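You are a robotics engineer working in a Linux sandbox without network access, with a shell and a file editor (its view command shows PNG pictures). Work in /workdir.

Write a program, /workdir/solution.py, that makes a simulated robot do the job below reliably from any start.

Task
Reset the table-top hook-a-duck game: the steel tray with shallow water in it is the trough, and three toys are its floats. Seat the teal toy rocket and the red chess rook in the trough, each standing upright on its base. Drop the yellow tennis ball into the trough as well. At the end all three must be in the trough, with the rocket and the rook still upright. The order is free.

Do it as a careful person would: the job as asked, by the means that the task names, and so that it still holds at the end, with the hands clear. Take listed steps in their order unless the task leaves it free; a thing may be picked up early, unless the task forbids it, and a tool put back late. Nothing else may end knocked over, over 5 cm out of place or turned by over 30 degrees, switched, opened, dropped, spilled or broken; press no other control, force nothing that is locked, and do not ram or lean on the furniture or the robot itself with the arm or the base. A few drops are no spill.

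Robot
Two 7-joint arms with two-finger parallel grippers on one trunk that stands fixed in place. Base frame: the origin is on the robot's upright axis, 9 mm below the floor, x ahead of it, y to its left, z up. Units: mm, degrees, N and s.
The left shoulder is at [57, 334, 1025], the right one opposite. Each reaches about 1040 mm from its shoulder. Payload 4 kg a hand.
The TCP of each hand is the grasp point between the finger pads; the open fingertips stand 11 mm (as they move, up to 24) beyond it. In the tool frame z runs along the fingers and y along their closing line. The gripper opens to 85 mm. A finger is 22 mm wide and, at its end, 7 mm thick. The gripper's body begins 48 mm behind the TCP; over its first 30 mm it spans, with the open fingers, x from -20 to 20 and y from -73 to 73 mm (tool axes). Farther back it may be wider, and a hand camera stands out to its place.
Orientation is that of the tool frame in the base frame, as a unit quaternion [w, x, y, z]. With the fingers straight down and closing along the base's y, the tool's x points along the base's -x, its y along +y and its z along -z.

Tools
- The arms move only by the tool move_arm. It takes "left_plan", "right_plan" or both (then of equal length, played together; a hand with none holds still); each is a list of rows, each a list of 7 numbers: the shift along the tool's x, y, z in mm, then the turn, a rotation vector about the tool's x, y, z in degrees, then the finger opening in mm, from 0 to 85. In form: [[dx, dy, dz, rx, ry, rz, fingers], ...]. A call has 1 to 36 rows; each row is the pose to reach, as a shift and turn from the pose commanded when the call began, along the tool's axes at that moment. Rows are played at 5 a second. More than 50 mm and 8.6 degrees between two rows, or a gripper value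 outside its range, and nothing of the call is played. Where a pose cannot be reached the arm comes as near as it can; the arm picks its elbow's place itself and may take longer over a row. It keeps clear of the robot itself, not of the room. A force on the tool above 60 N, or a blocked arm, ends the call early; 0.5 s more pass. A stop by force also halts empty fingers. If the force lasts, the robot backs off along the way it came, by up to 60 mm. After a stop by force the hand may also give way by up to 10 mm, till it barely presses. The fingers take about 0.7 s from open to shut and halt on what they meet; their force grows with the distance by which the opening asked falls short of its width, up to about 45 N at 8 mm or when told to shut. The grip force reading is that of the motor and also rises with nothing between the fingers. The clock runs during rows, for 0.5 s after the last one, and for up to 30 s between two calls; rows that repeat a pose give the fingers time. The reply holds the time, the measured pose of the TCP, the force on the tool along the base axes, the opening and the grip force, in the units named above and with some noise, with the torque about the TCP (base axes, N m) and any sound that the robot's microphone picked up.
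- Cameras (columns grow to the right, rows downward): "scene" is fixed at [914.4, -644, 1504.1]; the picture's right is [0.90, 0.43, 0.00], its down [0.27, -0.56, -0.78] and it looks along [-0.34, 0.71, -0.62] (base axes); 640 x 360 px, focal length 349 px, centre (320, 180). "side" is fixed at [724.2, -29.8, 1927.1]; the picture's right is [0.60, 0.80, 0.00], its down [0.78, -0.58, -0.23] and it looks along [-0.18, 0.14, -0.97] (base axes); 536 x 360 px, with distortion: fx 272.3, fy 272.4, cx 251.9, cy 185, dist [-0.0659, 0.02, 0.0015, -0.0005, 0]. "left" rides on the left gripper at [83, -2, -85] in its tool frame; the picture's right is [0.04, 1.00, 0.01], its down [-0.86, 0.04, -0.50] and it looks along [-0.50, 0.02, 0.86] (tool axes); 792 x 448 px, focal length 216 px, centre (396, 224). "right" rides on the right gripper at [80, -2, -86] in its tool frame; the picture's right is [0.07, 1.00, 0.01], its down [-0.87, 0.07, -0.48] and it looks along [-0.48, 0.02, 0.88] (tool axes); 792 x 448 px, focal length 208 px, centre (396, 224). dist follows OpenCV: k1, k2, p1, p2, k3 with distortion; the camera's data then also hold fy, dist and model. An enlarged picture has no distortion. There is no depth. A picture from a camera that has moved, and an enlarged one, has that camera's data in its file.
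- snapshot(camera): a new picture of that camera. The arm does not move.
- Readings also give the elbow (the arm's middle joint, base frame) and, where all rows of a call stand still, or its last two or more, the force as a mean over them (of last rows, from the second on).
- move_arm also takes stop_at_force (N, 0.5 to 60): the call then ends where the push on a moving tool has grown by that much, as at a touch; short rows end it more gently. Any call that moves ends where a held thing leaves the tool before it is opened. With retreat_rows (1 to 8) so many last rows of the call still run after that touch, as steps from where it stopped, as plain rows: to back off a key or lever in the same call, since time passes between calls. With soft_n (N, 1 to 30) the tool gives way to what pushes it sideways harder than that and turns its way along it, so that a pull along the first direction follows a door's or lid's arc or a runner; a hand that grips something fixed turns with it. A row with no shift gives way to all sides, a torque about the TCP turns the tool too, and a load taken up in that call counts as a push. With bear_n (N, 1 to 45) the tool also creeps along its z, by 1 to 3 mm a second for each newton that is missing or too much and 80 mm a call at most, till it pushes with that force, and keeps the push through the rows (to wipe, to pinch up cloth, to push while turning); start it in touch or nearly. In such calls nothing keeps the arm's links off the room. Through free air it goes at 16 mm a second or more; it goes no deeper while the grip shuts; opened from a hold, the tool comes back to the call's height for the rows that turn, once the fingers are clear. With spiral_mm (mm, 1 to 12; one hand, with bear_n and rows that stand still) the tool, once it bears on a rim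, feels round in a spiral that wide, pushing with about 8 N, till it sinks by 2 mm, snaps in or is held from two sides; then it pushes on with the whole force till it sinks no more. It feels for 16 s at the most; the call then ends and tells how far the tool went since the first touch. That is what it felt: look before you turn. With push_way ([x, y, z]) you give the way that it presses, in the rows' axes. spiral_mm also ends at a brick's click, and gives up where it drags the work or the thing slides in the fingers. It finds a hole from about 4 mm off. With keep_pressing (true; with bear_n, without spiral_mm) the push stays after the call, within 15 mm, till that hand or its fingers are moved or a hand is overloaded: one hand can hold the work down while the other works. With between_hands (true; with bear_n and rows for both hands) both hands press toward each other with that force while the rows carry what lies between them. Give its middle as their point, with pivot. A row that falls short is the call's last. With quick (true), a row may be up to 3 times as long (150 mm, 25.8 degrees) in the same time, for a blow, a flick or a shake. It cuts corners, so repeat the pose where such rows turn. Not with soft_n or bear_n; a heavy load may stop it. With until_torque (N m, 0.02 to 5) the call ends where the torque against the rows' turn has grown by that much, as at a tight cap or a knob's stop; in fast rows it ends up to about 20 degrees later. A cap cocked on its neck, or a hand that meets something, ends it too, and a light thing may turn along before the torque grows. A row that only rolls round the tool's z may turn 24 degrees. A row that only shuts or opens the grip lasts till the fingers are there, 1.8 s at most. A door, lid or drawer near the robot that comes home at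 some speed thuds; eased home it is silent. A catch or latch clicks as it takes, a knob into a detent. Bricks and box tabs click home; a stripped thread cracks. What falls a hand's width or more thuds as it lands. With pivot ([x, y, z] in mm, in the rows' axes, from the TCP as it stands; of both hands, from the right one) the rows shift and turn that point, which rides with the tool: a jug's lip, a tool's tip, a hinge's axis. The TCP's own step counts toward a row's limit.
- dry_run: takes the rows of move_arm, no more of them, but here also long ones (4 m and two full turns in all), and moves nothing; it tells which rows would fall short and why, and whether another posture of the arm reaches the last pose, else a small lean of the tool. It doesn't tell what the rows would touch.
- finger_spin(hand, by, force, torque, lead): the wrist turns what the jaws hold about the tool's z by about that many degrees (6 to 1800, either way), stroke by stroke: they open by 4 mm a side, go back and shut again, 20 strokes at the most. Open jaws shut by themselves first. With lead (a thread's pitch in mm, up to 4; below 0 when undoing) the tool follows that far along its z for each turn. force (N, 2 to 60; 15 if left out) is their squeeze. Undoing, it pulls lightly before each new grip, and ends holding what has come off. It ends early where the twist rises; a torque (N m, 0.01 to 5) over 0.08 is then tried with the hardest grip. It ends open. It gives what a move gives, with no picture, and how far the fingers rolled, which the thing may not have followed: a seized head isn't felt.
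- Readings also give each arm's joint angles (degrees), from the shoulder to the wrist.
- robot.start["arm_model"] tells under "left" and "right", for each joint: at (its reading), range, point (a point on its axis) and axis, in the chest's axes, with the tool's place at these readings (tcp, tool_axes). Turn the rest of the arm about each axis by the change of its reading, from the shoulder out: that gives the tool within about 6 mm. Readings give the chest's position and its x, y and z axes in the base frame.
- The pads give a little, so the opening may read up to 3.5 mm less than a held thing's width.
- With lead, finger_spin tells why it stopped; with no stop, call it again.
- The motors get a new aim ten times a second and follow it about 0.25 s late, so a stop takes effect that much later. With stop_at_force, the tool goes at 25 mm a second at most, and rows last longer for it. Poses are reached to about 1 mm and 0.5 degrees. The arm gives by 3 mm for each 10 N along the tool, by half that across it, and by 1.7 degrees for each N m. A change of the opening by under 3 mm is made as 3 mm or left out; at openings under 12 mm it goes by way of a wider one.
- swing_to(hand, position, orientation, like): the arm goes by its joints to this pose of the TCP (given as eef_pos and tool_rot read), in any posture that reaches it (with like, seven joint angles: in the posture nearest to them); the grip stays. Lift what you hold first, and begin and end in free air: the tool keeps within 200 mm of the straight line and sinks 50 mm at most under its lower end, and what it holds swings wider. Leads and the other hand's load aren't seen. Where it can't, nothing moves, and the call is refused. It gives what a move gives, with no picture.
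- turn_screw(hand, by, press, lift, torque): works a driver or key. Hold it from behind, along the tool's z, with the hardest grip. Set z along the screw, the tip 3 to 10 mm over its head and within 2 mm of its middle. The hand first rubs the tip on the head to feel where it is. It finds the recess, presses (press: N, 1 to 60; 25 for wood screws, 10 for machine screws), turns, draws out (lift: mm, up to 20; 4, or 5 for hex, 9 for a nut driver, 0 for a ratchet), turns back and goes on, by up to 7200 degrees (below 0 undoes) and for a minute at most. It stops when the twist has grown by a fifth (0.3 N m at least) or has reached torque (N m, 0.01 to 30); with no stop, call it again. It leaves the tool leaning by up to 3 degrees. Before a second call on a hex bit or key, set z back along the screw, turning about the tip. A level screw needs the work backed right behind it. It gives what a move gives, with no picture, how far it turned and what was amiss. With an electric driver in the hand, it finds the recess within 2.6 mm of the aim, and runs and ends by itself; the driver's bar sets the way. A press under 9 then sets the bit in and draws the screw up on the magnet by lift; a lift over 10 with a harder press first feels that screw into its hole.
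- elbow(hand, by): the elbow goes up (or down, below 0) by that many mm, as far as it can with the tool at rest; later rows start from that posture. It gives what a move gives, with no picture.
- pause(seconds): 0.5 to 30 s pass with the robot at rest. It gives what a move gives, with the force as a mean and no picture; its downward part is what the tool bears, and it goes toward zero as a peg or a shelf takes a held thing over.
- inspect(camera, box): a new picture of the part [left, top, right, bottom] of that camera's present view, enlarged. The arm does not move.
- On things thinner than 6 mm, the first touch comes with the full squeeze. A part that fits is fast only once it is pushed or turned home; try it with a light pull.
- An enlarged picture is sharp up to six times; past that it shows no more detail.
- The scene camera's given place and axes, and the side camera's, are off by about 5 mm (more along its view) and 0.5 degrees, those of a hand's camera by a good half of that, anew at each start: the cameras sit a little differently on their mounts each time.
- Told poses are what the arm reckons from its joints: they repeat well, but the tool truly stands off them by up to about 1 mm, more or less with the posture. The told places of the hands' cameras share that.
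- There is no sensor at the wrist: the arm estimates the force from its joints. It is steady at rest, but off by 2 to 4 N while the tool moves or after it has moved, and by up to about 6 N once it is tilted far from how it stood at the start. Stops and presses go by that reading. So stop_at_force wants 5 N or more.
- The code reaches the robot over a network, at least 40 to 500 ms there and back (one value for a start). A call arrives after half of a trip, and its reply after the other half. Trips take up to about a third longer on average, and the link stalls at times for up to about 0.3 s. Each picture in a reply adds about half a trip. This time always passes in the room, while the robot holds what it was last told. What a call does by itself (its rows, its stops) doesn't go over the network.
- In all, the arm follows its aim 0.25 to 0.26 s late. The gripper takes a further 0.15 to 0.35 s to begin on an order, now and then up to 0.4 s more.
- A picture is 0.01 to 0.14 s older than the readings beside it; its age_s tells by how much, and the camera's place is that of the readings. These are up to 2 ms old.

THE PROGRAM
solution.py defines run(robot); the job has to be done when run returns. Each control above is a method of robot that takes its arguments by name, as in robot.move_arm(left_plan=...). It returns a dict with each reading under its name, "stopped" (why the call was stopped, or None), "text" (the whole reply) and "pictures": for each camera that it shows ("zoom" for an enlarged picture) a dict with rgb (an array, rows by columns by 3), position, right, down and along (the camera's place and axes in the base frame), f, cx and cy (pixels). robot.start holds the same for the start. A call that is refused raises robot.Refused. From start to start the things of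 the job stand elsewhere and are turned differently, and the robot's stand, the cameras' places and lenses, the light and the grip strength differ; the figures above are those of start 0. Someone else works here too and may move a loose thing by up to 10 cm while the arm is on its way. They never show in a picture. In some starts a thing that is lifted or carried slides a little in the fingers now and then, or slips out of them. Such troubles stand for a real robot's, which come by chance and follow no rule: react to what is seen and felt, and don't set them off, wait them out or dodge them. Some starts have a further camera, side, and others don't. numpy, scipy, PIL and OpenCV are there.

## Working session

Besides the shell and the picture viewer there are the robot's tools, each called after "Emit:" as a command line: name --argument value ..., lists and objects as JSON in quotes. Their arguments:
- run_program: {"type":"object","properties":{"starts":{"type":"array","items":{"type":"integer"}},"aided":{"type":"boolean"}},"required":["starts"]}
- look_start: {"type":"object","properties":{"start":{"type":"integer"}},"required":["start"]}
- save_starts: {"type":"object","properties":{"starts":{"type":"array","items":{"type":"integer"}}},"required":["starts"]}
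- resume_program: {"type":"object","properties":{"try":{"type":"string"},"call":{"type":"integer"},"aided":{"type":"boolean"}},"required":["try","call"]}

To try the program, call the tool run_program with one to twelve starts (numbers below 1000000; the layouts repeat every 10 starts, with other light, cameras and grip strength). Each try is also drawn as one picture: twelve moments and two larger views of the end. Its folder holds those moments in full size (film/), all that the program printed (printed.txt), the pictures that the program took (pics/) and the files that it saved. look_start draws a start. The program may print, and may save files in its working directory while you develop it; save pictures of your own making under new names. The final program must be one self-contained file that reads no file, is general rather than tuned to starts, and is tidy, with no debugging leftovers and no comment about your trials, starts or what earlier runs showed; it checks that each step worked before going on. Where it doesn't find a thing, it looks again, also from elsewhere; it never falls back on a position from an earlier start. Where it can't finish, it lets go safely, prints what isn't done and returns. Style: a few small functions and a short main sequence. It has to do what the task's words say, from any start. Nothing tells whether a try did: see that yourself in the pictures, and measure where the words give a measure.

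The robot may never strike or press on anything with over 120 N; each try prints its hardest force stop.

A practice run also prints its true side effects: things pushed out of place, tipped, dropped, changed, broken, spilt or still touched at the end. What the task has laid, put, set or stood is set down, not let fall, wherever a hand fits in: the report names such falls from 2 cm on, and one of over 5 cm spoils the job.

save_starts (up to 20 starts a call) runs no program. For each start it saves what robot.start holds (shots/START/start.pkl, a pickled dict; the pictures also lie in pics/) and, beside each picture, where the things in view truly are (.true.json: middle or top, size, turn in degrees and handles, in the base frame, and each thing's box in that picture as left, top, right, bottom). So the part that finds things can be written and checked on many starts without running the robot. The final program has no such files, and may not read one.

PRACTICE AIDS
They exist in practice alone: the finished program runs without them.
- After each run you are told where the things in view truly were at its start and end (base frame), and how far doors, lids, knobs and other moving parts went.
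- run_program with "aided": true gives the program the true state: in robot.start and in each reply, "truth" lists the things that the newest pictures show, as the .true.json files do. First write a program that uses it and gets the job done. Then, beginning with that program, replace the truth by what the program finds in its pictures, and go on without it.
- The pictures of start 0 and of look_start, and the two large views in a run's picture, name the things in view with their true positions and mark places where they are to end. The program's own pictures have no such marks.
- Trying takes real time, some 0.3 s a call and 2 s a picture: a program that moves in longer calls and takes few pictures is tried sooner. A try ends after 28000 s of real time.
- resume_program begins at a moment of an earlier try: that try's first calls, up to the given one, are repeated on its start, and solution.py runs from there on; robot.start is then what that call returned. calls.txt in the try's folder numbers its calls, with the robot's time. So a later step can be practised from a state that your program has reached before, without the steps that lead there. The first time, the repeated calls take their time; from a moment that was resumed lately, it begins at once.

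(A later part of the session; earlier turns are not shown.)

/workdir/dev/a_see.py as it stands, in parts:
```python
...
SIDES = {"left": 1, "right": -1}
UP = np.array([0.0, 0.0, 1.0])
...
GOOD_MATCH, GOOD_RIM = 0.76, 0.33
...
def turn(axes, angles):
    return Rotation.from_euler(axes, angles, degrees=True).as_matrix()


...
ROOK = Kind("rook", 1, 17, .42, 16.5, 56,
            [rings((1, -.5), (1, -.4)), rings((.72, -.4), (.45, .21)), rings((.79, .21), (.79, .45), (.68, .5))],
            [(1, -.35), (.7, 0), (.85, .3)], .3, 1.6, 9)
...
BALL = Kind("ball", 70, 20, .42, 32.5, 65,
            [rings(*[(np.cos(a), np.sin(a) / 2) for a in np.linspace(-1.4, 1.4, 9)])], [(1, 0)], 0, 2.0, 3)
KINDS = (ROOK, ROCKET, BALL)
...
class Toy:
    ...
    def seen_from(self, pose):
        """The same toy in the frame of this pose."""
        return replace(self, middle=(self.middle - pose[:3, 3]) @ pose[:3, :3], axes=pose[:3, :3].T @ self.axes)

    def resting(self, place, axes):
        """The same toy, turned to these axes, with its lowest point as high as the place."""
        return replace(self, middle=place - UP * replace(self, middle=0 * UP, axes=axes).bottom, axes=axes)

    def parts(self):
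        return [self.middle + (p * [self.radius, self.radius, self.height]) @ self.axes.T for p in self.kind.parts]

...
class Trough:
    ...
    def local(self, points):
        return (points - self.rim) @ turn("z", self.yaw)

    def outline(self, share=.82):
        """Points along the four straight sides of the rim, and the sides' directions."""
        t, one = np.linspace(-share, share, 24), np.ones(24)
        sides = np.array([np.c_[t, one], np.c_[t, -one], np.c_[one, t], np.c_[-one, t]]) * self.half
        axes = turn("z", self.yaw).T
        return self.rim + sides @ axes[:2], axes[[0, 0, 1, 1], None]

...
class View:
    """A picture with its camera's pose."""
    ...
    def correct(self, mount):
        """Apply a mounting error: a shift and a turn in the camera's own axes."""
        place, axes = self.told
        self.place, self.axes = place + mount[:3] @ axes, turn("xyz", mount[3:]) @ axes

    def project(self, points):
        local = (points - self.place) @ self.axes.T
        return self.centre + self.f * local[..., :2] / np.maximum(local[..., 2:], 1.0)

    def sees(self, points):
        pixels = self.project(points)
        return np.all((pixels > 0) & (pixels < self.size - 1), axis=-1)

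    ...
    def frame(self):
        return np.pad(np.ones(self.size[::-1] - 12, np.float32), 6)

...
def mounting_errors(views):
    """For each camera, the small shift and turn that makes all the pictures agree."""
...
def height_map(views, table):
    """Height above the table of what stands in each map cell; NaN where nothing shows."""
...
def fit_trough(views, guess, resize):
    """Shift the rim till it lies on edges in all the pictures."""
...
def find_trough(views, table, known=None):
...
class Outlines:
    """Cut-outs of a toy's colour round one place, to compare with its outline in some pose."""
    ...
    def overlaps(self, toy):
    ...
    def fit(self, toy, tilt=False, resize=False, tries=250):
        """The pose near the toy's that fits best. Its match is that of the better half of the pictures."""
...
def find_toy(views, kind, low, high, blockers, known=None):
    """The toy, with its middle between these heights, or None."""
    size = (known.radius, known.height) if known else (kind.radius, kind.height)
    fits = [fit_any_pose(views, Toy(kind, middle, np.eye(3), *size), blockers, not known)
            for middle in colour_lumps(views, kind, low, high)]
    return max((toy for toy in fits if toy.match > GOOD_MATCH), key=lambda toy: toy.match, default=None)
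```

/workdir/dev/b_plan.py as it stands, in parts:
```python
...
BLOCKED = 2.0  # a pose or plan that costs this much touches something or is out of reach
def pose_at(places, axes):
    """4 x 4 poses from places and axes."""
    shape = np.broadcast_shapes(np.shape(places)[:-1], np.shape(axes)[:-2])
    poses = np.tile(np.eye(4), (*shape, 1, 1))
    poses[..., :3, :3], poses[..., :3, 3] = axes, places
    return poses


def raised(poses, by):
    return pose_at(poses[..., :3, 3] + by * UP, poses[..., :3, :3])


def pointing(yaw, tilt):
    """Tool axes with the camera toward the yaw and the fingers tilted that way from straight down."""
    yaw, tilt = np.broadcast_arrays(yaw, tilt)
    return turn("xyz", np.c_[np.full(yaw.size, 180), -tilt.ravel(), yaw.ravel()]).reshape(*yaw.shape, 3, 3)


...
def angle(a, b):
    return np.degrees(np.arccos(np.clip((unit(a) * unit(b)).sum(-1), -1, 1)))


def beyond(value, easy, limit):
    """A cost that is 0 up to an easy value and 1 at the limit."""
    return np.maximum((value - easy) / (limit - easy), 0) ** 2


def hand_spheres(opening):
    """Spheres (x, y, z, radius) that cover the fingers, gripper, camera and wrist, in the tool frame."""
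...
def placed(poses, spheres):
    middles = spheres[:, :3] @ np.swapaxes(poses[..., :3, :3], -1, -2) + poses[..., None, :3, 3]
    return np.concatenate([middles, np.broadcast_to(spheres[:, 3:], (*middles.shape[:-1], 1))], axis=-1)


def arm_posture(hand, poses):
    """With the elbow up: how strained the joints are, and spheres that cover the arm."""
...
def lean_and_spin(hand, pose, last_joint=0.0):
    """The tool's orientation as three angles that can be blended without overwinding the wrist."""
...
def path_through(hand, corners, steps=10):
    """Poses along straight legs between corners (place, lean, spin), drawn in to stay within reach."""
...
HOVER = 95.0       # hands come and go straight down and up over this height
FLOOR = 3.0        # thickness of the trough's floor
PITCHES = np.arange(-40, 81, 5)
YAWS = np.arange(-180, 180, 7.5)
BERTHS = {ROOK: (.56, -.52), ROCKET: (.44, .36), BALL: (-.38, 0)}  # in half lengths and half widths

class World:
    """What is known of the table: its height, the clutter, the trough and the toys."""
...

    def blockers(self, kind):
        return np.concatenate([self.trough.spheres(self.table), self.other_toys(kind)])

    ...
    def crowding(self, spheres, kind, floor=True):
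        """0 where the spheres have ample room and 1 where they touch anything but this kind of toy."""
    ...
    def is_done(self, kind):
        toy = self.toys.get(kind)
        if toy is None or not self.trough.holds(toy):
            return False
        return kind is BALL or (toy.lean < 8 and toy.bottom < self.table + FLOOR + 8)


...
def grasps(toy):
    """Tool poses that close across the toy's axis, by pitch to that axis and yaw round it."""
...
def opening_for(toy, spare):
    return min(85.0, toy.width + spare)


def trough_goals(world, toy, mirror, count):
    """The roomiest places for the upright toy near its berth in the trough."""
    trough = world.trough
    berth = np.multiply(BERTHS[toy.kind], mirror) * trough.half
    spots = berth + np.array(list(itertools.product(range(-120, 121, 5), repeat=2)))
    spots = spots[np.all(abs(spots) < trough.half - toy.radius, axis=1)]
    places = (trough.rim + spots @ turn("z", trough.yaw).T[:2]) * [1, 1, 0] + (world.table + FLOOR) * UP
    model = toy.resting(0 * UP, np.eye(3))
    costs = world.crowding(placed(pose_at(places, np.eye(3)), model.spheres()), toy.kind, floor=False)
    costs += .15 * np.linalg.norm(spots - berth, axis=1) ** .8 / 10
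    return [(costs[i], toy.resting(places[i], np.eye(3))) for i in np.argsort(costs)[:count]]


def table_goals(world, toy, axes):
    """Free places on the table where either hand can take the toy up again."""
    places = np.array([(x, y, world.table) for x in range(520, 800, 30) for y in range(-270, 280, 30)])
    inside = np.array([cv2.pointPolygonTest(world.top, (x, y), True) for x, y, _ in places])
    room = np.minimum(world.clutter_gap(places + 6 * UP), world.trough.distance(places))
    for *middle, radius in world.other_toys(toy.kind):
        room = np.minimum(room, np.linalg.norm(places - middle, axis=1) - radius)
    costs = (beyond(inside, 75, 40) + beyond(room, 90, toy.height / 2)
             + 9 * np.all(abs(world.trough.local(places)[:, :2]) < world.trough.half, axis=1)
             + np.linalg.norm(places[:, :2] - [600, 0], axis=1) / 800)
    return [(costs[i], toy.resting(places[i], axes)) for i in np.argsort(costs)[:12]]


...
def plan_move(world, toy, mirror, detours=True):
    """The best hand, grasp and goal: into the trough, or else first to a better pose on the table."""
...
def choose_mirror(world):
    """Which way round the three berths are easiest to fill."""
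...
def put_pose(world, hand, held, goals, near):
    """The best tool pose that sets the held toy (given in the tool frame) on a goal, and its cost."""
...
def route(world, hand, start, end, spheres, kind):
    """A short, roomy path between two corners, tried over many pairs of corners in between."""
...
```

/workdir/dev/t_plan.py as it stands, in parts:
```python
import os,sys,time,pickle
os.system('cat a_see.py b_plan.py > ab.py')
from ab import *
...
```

```bash
cd /workdir/dev; python3 - <<'E'
s=open('a_see.py').read().replace("[(1, 0)], 0, 2.0, 3)","[(1, 0)], 0, 2.0, 7)"); open('a_see.py','w').write(s)
s=open('b_plan.py').read()
a=s.index("def trough_goals"); b=s.index("def table_goals")
s=s[:a]+'''def trough_goals(world, toy, mirror, count):
    """The roomiest places for the upright toy near its berth in the trough, with their costs."""
    trough = world.trough
    berths = {kind: np.multiply(BERTHS[kind], mirror) * trough.half for kind in KINDS}
    spots = berths[toy.kind] + np.array(list(itertools.product(range(-120, 121, 4), repeat=2)))
    spots = spots[np.all(abs(spots) < trough.half - toy.radius, axis=1)]
    places = (trough.rim + spots @ turn("z", trough.yaw).T[:2]) * [1, 1, 0] + (world.table + FLOOR) * UP
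    spheres = placed(pose_at(places, np.eye(3)), toy.resting(0 * UP, np.eye(3)).spheres())
    costs = world.crowding(spheres, toy.kind, floor=False) + np.linalg.norm(spots - berths[toy.kind], axis=1) / 200
    for kind, other in world.toys.items():
        if kind is not toy.kind and not trough.holds(other):
            costs += beyond(np.linalg.norm(spots - berths[kind], axis=1) - toy.radius - other.radius, 8, -2)
    return [(costs[i] + drop / 60, toy.resting(places[i] + drop * UP, np.eye(3)))
            for i in np.argsort(costs)[:count] for drop in (BALL_DROPS if toy.kind is BALL else [0])]


'''+s[b:]
s=s.replace("BALL: (-.38, 0)","BALL: (-.43, 0)").replace("PITCHES = np","BALL_DROPS = (0, 7, 14)  # the ball may fall this far where the knuckles don't fit between the walls\nPITCHES = np",1)
open('b_plan.py','w').write(s)
E
cat > c_act.py <<'E'


# ---------------------------------------------------------------- moving and looking

SURVEY_HEIGHT = 1210.0
# x, y, yaw and tilt of the left hand; the right one mirrors them. The last is where a hand waits.
SURVEY = [(620, 520, -45, 40), (560, 380, 20, 18), (690, 350, -15, 24), (660, 190, -40, 35), (590, 30, -25, 22),
          (420, -90, 10, 45), (510, 140, 20, 22), (500, 270, -65, 42), (440, 540, -45, 35)]
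EASY_POSTURE = [-35, 15, 0, 70, -20, 90, 70]


class Setback(Exception):
    """A step didn't work."""


def survey_pose(hand, stop=SURVEY[-1]):
    x, y, yaw, tilt = stop
    return pose_at([x, y * SIDES[hand], SURVEY_HEIGHT], pointing(yaw * SIDES[hand], tilt))


def timed(path, step):
    """The path as one pose a row, at most this many mm apart, starting and ending gently."""
    places, turns = path[:, :3, 3], Rotation.from_matrix(path[:, :3, :3])
    rows = np.maximum(np.linalg.norm(np.diff(places, axis=0), axis=1) / step,
                      np.degrees((turns[:-1].inv() * turns[1:]).magnitude()) / 7)
    marks = np.r_[0, np.cumsum(rows + 1e-6)]
    count = int(marks[-1]) + 3
    pace = np.minimum(np.minimum(np.arange(1, count + 1), np.arange(count, 0, -1)), 3)
    at = np.minimum(np.cumsum(pace) / pace.sum() * marks[-1], marks[-1])
    return pose_at(np.transpose([np.interp(at, marks, c) for c in places.T]), Slerp(marks, turns)(at).as_matrix())


class Body:
    """The robot, with its latest readings and its cameras' mounting errors."""

    def __init__(self, robot):
        self.robot, self.state, self.mounts = robot, dict(robot.start), {}
        self.cameras = {name: View(name, picture) for name, picture in robot.start["pictures"].items()}
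        self.first = {hand: self.pose(hand) for hand in SIDES}

    def pose(self, hand):
        w, x, y, z = self.state[hand + "_tool_rot"]
        return pose_at(self.state[hand + "_eef_pos"], Rotation.from_quat([x, y, z, w]).as_matrix())

    def corners(self, hand, goal):
        """The present pose and the goal, as corners of a path."""
        pose, joints = self.pose(hand), self.state[hand + "_joint angles"]
        return (np.r_[pose[:3, 3], lean_and_spin(hand, pose, joints[6])], np.r_[goal[:3, 3], lean_and_spin(hand, goal)])

    def is_at(self, hand, goal, within=5):
        pose = self.pose(hand)
        return np.linalg.norm(pose[:3, 3] - goal[:3, 3]) < within and angle(pose[:3, :3].T, goal[:3, :3].T).max() < 3

    def holds(self, hand, toy):
        return .4 * toy.width < self.state[hand + "_width"] < 2 * toy.radius + 8

    def follow(self, hand, path, opening, step=40, **stops):
        """Move through the poses. Returns why the move was stopped, or None."""
        poses = timed(np.array([self.pose(hand), *path]), step)
        for part in np.array_split(poses, -(-len(poses) // 36)):
            steps = np.linalg.inv(self.pose(hand)) @ part
            rows = np.c_[steps[:, :3, 3], Rotation.from_matrix(steps[:, :3, :3]).as_rotvec(degrees=True)]
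            self.state.update(self.robot.move_arm(**{hand + "_plan": np.insert(rows, 6, opening, 1).tolist()}, **stops))
            if self.state["stopped"]:
                break
        return self.state["stopped"]

    def fingers(self, hand, opening):
        self.state.update(self.robot.move_arm(**{hand + "_plan": [[0, 0, 0, 0, 0, 0, float(opening)]] * 3}))

    def camera_now(self, name):
        view = copy.copy(self.cameras[name])
        if name in SIDES:
            moved = self.pose(name) @ np.linalg.inv(self.first[name])
            view.place, view.axes = moved[:3, :3] @ view.place + moved[:3, 3], view.axes @ moved[:3, :3].T
        return view

    def enlarge(self, name, box):
        view = View(name, self.robot.inspect(camera=name, box=[int(b) for b in box])["pictures"]["zoom"])
        view.correct(self.mounts.get(name, np.zeros(6)))
        return view

    def look_ahead(self, hand):
        """All that a hand's camera sees past the fingertips."""
        camera = self.camera_now(hand)
        bottom = camera.project((self.pose(hand) @ [11, 0, 11, 1])[:3])[1] - 8
        half = bottom * camera.size[0] / camera.size[1] / 2
        return self.enlarge(hand, [camera.size[0] / 2 - half, 0, camera.size[0] / 2 + half, bottom])

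    def look_at(self, point, radius):
        """Enlarged pictures of a place from every camera that faces it."""
        views = []
        for name in self.cameras:
            camera = self.camera_now(name)
            if camera.sees(point):
                pixels = camera.project(point + BALL.parts[0] * [radius, radius, 2 * radius])
                box = np.clip([pixels.min(0) - 12, pixels.max(0) + 12], 0, camera.size)
                views.append(self.enlarge(name, box.ravel()))
        return views

    def blockers(self, world, kind):
        """Spheres over all that is known to stand between the cameras and a toy."""
        poses = {hand: self.pose(hand) for hand in SIDES}
        hands = [placed(poses[hand], hand_spheres(min(self.state[hand + "_width"], 85))) for hand in SIDES]
        return np.concatenate([world.blockers(kind), *hands, *(arm_posture(hand, poses[hand])[1] for hand in SIDES)])


def travel(body, world, hand, goal, opening=85, held=None):
    """Take the hand to a pose along a clear path."""
    if held:
        spheres, kind = np.r_[hand_spheres(held.width), held.spheres() + [0, 0, 0, 4]], held.kind
    else:
        spheres, kind = hand_spheres(85), None
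    path, cost = route(world, hand, *body.corners(hand, goal), spheres, kind)
    if cost > max(BLOCKED, 1.2 * world.cost(hand, np.array([body.pose(hand), goal]), spheres, kind).max()):
        raise Setback(f"no clear path for the {hand} hand")
    stopped = body.follow(hand, path, 0 if held else opening, 30 if held else 40)
    if stopped or not body.is_at(hand, goal, 12):
        raise Setback(f"the {hand} hand didn't arrive ({stopped or 'out of reach'})")


def park(body, world, hand):
    """Bring an empty hand to where it waits, and unwind the arm there if need be."""
    goal = survey_pose(hand)
    if world is None:
        body.follow(hand, path_through(hand, body.corners(hand, goal)), 85)
    elif not body.is_at(hand, goal, 15):
        travel(body, world, hand, goal)
    if abs(body.state[hand + "_joint angles"][2]) > 50 or not body.is_at(hand, goal, 15):
        x, y, z, w = Rotation.from_matrix(goal[:3, :3]).as_quat()
        body.state.update(body.robot.swing_to(hand=hand, position=goal[:3, 3].tolist(), orientation=[w, x, y, z],
                                              like=EASY_POSTURE))


def rise(body, hand, height, opening):
    """Go straight up to this height, giving way toward the shoulder only where the reach ends."""
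    pose = body.pose(hand)
    if pose[2, 3] < height - 3:
        return body.follow(hand, path_through(hand, body.corners(hand, raised(pose, 1.1 * (height - pose[2, 3]))), 11)[:-1],
                           opening, 18)
    return None


# ---------------------------------------------------------------- getting to know the table

def settled(toy):
    """A toy that seems to lean a little on a level surface stands upright."""
    if toy.lean > 12:
        return toy
    return replace(toy, axes=turn("z", np.degrees(np.arctan2(toy.axes[1, 0], toy.axes[0, 0]))))


def survey_views(body, world, shift):
    for hand in SIDES:
        park(body, world, hand)
    views = [v for v in body.look_at(np.array([750.0, 30.0, 750.0]), 400) if v.camera not in SIDES]
    for hand in SIDES:
        for stop in [np.add(stop, shift) for stop in SURVEY[:-1]] + SURVEY[-1:]:
            body.follow(hand, path_through(hand, body.corners(hand, survey_pose(hand, stop))), 85)
            views.append(body.look_ahead(hand))
    return views


def understand(views, old):
    """The world that the pictures show. The old one, if any, lends its table height and sizes."""
    nothing, toys = np.zeros((0, 4)), {}
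    first = None if old else next(filter(None, (find_toy(views, k, 600, 940, nothing) for k in (BALL, ROOK))), None)
    if not (old or first):
        raise Setback("no toy is in sight")
    table = old.table if old else first.bottom - 3
    trough = find_trough(views, table, old and old.trough)
    if trough.match < GOOD_RIM:
        raise Setback("the trough isn't in sight")
    for kind in KINDS:
        toy = find_toy(views, kind, table - 10, table + 120, trough.spheres(table), old and old.toys.get(kind))
        if toy:
            toys[kind] = settled(toy)
    if not old:
        table = np.median([table] + [toy.bottom for kind, toy in toys.items() if kind is not BALL])
    return World(table, height_map(views, table), trough, toys)


def survey(body, old=None):
    """Look the table over with both hands; if something is missing, look again from other places."""
    views, world = [], None
    for shift in ([0, 0, 0, 0], [-25, -60, 15, -6]):
        views += survey_views(body, old, shift)
        body.mounts = body.mounts or mounting_errors(views)
        try:
            world = understand(views, old)
            if len(world.toys) == len(KINDS):
                break
        except Setback as setback:
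            print("Looking over the table:", setback)
    if world is None:
        raise Setback("the trough and the toys weren't found")
    return world


def recheck_trough(body, world):
    """Look at the trough again. Returns by how much its corners have moved."""
    old, views = world.trough, body.look_at(world.trough.rim, 190)
    new = max(fit_trough(views, old, False), find_trough(views, world.table, old), key=lambda t: t.match)
    if new.match < .7 * GOOD_RIM:
        raise Setback("the trough can't be made out")
    world.trough = replace(new, yaw=old.yaw + (new.yaw - old.yaw + 90) % 180 - 90)
    shift = np.linalg.norm(world.trough.outline()[0] - old.outline()[0], axis=-1).max()
    for kind, toy in world.toys.items():
        if shift > 4 and old.holds(toy):
            middle = world.trough.rim + turn("z", world.trough.yaw) @ old.local(toy.middle)
            world.toys[kind] = replace(toy, middle=middle)
    return shift


def recheck_toy(body, world, kind):
    """Look at a toy again, then farther round it if it isn't there. Returns by how much it has moved."""
    old, blockers = world.toys[kind], body.blockers(world, kind)
    views = body.look_at(old.middle, 80)
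    toy = Outlines(views, old, blockers).fit(old, tilt=True, resize=not world.trough.holds(old), tries=500)
    if toy.match < .86 or np.linalg.norm(toy.middle - old.middle) > 10:
        views += body.look_at(old.middle, 260)
        toy = find_toy(views, kind, world.table - 10, world.table + 120, blockers, old)
    if toy is None:
        del world.toys[kind]
        raise Setback(f"the {kind.name} isn't near where it was")
    world.toys[kind] = settled(toy)
    return np.linalg.norm(world.toys[kind].spheres()[:, :3] - old.spheres()[:, :3], axis=1).max()


def in_hand(body, world, hand, held):
    """How the toy now sits in the fingers, in the tool frame."""
    pose = body.pose(hand)
    toy = held.seen_from(np.linalg.inv(pose))
    outlines = Outlines(body.look_at(toy.middle, 75), toy, body.blockers(world, toy.kind))
    fitted = outlines.fit(toy, tilt=True, tries=500)
    better = fitted.match > GOOD_MATCH and outlines.overlaps(fitted).mean() > outlines.overlaps(toy).mean() + .06
    return fitted.seen_from(pose) if better else held


# ---------------------------------------------------------------- moving a toy

def approach(body, world, kind, mirror):
    """Bring a hand over the toy, following it if it has moved. Returns the plan that holds."""
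    for _ in range(4):
        plan = plan_move(world, world.toys[kind], mirror)
        if plan.cost > 3 * BLOCKED:
            raise Setback(f"there is no safe way to move the {kind.name}")
        before, grasp = world.toys[kind], grasps(world.toys[kind])[plan.grasp]
        park(body, world, "left" if plan.hand == "right" else "right")
        travel(body, world, plan.hand, raised(grasp, HOVER))
        if recheck_toy(body, world, kind) < 8:
            world.toys[kind] = replace(world.toys[kind], axes=before.axes)
            return plan
    raise Setback(f"the {kind.name} keeps moving")


def pick_up(body, world, plan, toy):
    """Grip the toy under the hand and lift it. Returns the toy in the tool frame."""
    hand, grasp, opening = plan.hand, grasps(toy)[plan.grasp], opening_for(toy, 24)
    body.follow(hand, [raised(grasp, HOVER - 10)], opening, 5)
    if body.follow(hand, [grasp], opening, 5, stop_at_force=10) or not body.is_at(hand, grasp):
        raise Setback(f"the hand didn't get down round the {toy.kind.name}")
    view = [body.look_with(hand, toy.middle, 75)]
    if Outlines(view, toy, body.blockers(world, toy.kind)).overlaps(toy).sum() < .5:
        raise Setback(f"the {toy.kind.name} isn't between the fingers")
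    held = toy.seen_from(body.pose(hand))
    body.fingers(hand, 0)
    if not body.holds(hand, toy):
        raise Setback(f"the fingers missed the {toy.kind.name}")
    rise(body, hand, grasp[2, 3] + HOVER, 0)
    return replace(held, middle=held.middle * [1, 0, 1])


def lower(body, world, hand, pose, held):
    """Lower the held toy till it rests, or to the height from which the ball is to drop."""
    drop = held.seen_from(np.linalg.inv(pose)).bottom > world.table + FLOOR + 4
    stopped = body.follow(hand, [raised(pose, HOVER - 10), raised(pose, 12)], 0, 5, stop_at_force=9)
    stopped = stopped or body.follow(hand, [raised(pose, 0 if drop else -14)], 0, 2, stop_at_force=6)
    if not body.holds(hand, held):
        raise Setback(f"the {held.kind.name} slipped out")
    if body.pose(hand)[2, 3] > pose[2, 3] + 8 or not (stopped or drop):
        raise Setback(f"the {held.kind.name} didn't come to rest where it should")


def bring(body, world, plan, held, mirror, into_trough):
    """Carry the toy over its goal, look again, and lower it. Returns the toy as it then stands."""
    hand = plan.hand
    for looks in range(5):
        goals = trough_goals(world, held, mirror, 12) if into_trough else table_goals(world, held, plan.goal.axes)
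        pose, cost = put_pose(world, hand, held, goals, body.pose(hand))
        if cost > 2 * BLOCKED:
            raise Setback(f"there is no room to set the {held.kind.name} down")
        near = np.linalg.norm(raised(pose, HOVER)[:3, 3] - body.pose(hand)[:3, 3]) < 20
        travel(body, world, hand, raised(pose, HOVER), held=held)
        if looks and near:
            lower(body, world, hand, pose, held)
            return held.seen_from(np.linalg.inv(body.pose(hand)))
        recheck_trough(body, world)
        held = in_hand(body, world, hand, held)
    raise Setback("the trough keeps moving")


def put_down(body, world, plan, held, mirror):
    """Set the toy down as planned or, failing that twice, on the table; then let go and back off."""
    hand, kind = plan.hand, held.kind
    for attempt in range(4):
        if body.holds(hand, held):
            try:
                world.toys[kind] = bring(body, world, plan, held, mirror, attempt < 2 and world.trough.holds(plan.goal))
                break
            except Setback as setback:
                print(f"Putting the {kind.name} down:", setback)
                rise(body, hand, world.table + 140, 0)
        world.toys[kind] = held.resting(np.r_[body.pose(hand)[:2, 3], world.table], np.eye(3))
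    opening = min(85, body.state[hand + "_width"] + 13)
    body.fingers(hand, opening)
    rise(body, hand, world.table + 150, opening)
    body.fingers(hand, 85)


def move_toy(body, world, kind, mirror):
    plan = approach(body, world, kind, mirror)
    toy = world.toys[kind]
    try:
        held = pick_up(body, world, plan, toy)
    except Setback:
        body.fingers(plan.hand, opening_for(toy, 24))
        rise(body, plan.hand, world.table + 150, opening_for(toy, 24))
        raise
    put_down(body, world, plan, held, mirror)
    recheck_trough(body, world)
    for other in [k for k, t in world.toys.items() if k is kind or world.trough.holds(t)]:
        recheck_toy(body, world, other)


def reset_game(body, world):
    """Move toys till all three are seen in the trough, or nothing more can be done."""
    mirror, tries = choose_mirror(world), dict.fromkeys(KINDS, 0)
    while waiting := [k for k in KINDS if not world.is_done(k) and tries[k] < 8]:
        kind = waiting[0]
        try:
            if kind in world.toys:
                tries[kind] += 1
                move_toy(body, world, kind, mirror)
            else:
                tries[kind] += 3
                world = survey(body, world)
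        except (Setback, body.robot.Refused) as setback:
            print(f"Moving the {kind.name}:", setback)
    return world


def run(robot):
    body, world = Body(robot), None
    try:
        for hand in SIDES:
            rise(body, hand, SURVEY_HEIGHT - 40, 85)
        world = reset_game(body, survey(body))
        for hand in SIDES:
            park(body, world, hand)
    except (Setback, robot.Refused) as setback:
        print("Stopping:", setback)
    missing = [kind.name for kind in KINDS if not (world and world.is_done(kind))]
    print("Not done: " + ", ".join(missing) if missing else "Done: all three toys are in the trough.")
E
python3 - <<'E'
s=open('c_act.py').read()
a=s.index("    def look_at(self"); b=s.index("    def blockers(self")
s=s[:a]+'''    def look_with(self, name, point, radius):
        camera = self.camera_now(name)
        pixels = camera.project(point + BALL.parts[0] * [radius, radius, 2 * radius])
        return self.enlarge(name, np.clip([pixels.min(0) - 12, pixels.max(0) + 12], 0, camera.size).ravel())

    def look_at(self, point, radius):
        """Enlarged pictures of a place from every camera that faces it."""
        return [self.look_with(name, point, radius) for name in self.cameras if self.camera_now(name).sees(point)]

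'''+s[b:]
open('c_act.py','w').write(s)
E
cat > d_debug.py <<'E'


# ======== dev logging wrapper
import pickle, time
np.set_printoptions(precision=1, suppress=True, linewidth=250)
_B = {}
def _log(*a):
    print(f"[{_B['b'].state.get('time', 0):.0f} #{_B['r'].n}]" if 'b' in _B else '', *a, file=open('log.txt', 'a'))
def _f(x):
    if isinstance(x, Toy): return f"{x.kind.name}{x.middle} lean {x.lean:.0f} head {np.degrees(np.arctan2(x.axes[1,2],x.axes[0,2])):.0f} d{2*x.radius:.0f} h{x.height:.0f} m{x.match:.2f}"
    if isinstance(x, Trough): return f"trough{x.rim} yaw {x.yaw:.1f} {2*x.half} m{x.match:.2f}"
    if isinstance(x, Plan): return f"{x.hand} cost {x.cost:.2f} pitch {PITCHES[x.grasp[0]]} yaw {YAWS[x.grasp[1]]} goal {x.goal.middle} lean {x.goal.lean:.0f}"
    if isinstance(x, World): return f"table {x.table:.1f} {_f(x.trough)} " + ' | '.join(map(_f, x.toys.values()))
    return str(x)
def _wrap(name, after):
    fn = globals()[name]
    def w(*a, **k):
        r = fn(*a, **k); after(r, *a); return r
    globals()[name] = w
def _dump(name, o): pickle.dump(o, open(f"{name}_{_B['r'].n}.pkl", 'wb'))
def _vd(v): return dict(camera=v.camera, png=cv2.imencode('.png', v.rgb)[1], f=v.f, centre=v.centre, told=v.told, place=v.place, axes=v.axes)
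def _td(t): return t and dict(kind=t.kind.name, middle=t.middle, axes=t.axes, radius=t.radius, height=t.height)
def _wd(w): return dict(table=w.table, heights=w.heights, top=w.top, trough=(w.trough.rim, w.trough.yaw, w.trough.half), toys=[_td(t) for t in w.toys.values()])
def _und(r, views, old):
    _log('world', _f(r)); _dump('views', [_vd(v) for v in views]); _dump('world', _wd(r))
    cv2.imwrite(f"heights_{_B['r'].n}.png", cv2.applyColorMap(np.uint8(np.clip(r.heights / 350, 0, 1) ** .7 * 255), cv2.COLORMAP_TURBO)[::-1, ::-1])
def _tr(kind):
    return ' TRUE ' + str([(t['centre'], t.get('tilt')) for t in _B['r'].truth if kind in t['name'] and 'holder' not in t['name'] and 'centre' in t]) if _B['r'].truth else ''
_wrap('understand', _und)
_wrap('plan_move', lambda r, w, t, m: w is _B.get('w') and (_log('plan', t.kind.name, _f(r)), _dump('plan', (_wd(w), m))))
_wrap('recheck_trough', lambda r, b, w: _log(f'recheck {r:.1f}', _f(w.trough), _tr('steel')))
_wrap('recheck_toy', lambda r, b, w, k: _log(f'recheck {r:.1f}', _f(w.toys[k]), _tr(k.name)))
_wrap('find_toy', lambda r, v, k, lo, hi, bl, known=None: known and (_log('find', _f(r)), _dump('find', ([_vd(x) for x in v], lo, hi, bl, _td(known)))))
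_wrap('in_hand', lambda r, b, w, h, held: _log('in_hand', 'same' if r is held else f'CHANGED {r.middle - held.middle} {angle(r.axes[:, 2], held.axes[:, 2]):.1f}', _f(r.seen_from(np.linalg.inv(b.pose(h)))), _tr(r.kind.name)))
_wrap('put_pose', lambda r, w, h, *a: _log(f'put {r[1]:.2f}', r[0][:3, 3], lean_and_spin(h, r[0])))
_wrap('route', lambda r, w, h, *a: _log(f'  route {r[1]:.2f} top {r[0][:, 2, 3].max() - w.table:.0f}'))
_move_toy = move_toy
def move_toy(body, world, *a):
    _B['w'] = world; return _move_toy(body, world, *a)
class _R:
    def __init__(s, r): s.r, s.n, s.truth, s.start, s.Refused = r, 0, None, r.start, r.Refused
    def __getattr__(s, name):
        def call(**k):
            s.n += 1; o = getattr(s.r, name)(**k); s.truth = o.pop('truth', None)
            if name in ('move_arm', 'swing_to'):
                h = k.get('hand') or ('left' if 'left_plan' in k else 'right')
                extra = {a: b for a, b in o.items() if a not in s.start and 'allow' not in a}
                _log('   mv' if name == 'move_arm' else '   swing', h, o[h + '_eef_pos'], 'w', o[h + '_width'], 'F', o[h + '_ft_force'], 'J', [round(j) for j in o[h + '_joint angles']], 'STOP ' + str(o['stopped']) if o['stopped'] else '', ('EXTRA ' + str(extra)) if extra else '')
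            return o
        return call
_Body = Body
def Body(r):
    _B['b'] = _Body(r); return _B['b']
_run = run
def run(robot):
    t = time.time(); _B['r'] = _R(robot); _run(_B['r']); _log('real', time.time() - t)
E
cat > build.sh <<'E'
#!/bin/sh
cd /workdir/dev; cat a_see.py b_plan.py c_act.py > sol.py
if [ "$1" = final ]; then cp sol.py ../solution.py; else cat sol.py d_debug.py $1 > ../solution.py; fi
python3 -m py_compile ../solution.py; rm -rf ../__pycache__
E
chmod +x build.sh; ./build.sh
```

```text
(no output)
```

Emit:
run_program --starts '[34]' --aided true

```text
start 34: the program ran to its end; ended at 377 s after 203 calls; force stops 0; side effects: none; picture: runs/007_start34/film.png
truly, at the start (base frame, mm): toy rocket middle [770.0, 274.0, 791.0], turned -82.0 degrees; wash tank top [626.0, 178.0, 746.0], turned -10.0 degrees; chess rook middle [702.0, -64.0, 771.0], turned -179.0 degrees; tennis ball middle [917.0, -153.0, 782.0], turned -89.0 degrees; steel wash tank middle [626.0, 178.0, 778.0], turned 80.0 degrees; biscuit box middle [730.0, -289.0, 819.0], turned -108.0 degrees; packing list middle [683.0, -291.0, 743.0], its own corners [[538.0, -170.0, 743.0], [520.0, -388.0, 744.0], [829.0, -413.0, 744.0], [846.0, -195.0, 743.0]], 100% lying open
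truly, at the end (base frame, mm): toy rocket middle [597.0, 147.0, 795.0], turned -81.0 degrees; wash tank top [626.0, 178.0, 746.0], turned -10.0 degrees; chess rook middle [649.0, 135.0, 776.0], turned -154.0 degrees; tennis ball middle [638.0, 203.0, 782.0], turned -37.0 degrees; steel wash tank middle [626.0, 178.0, 778.0], turned 80.0 degrees
truly, parts that move: filament printer power switch turns from -7 (shut) to 7 (open) degrees: -7 at the start, -7 to -7 on the way, -7 at the end; filament printer print key slides from 0 (shut) to 2 (open) mm: -0 at the start, -0 to -0 on the way, -0 at the end; photo printer power key slides from 0 (shut) to 2 (open) mm: -0 at the start, -0 to -0 on the way, -0 at the end; photo printer output flap turns from 0 (shut) to 90 (open) degrees: 0 at the start, 0 to 0 on the way, 0 at the end
Moving the ball: the rocket isn't near where it was
Done: all three toys are in the trough.
```

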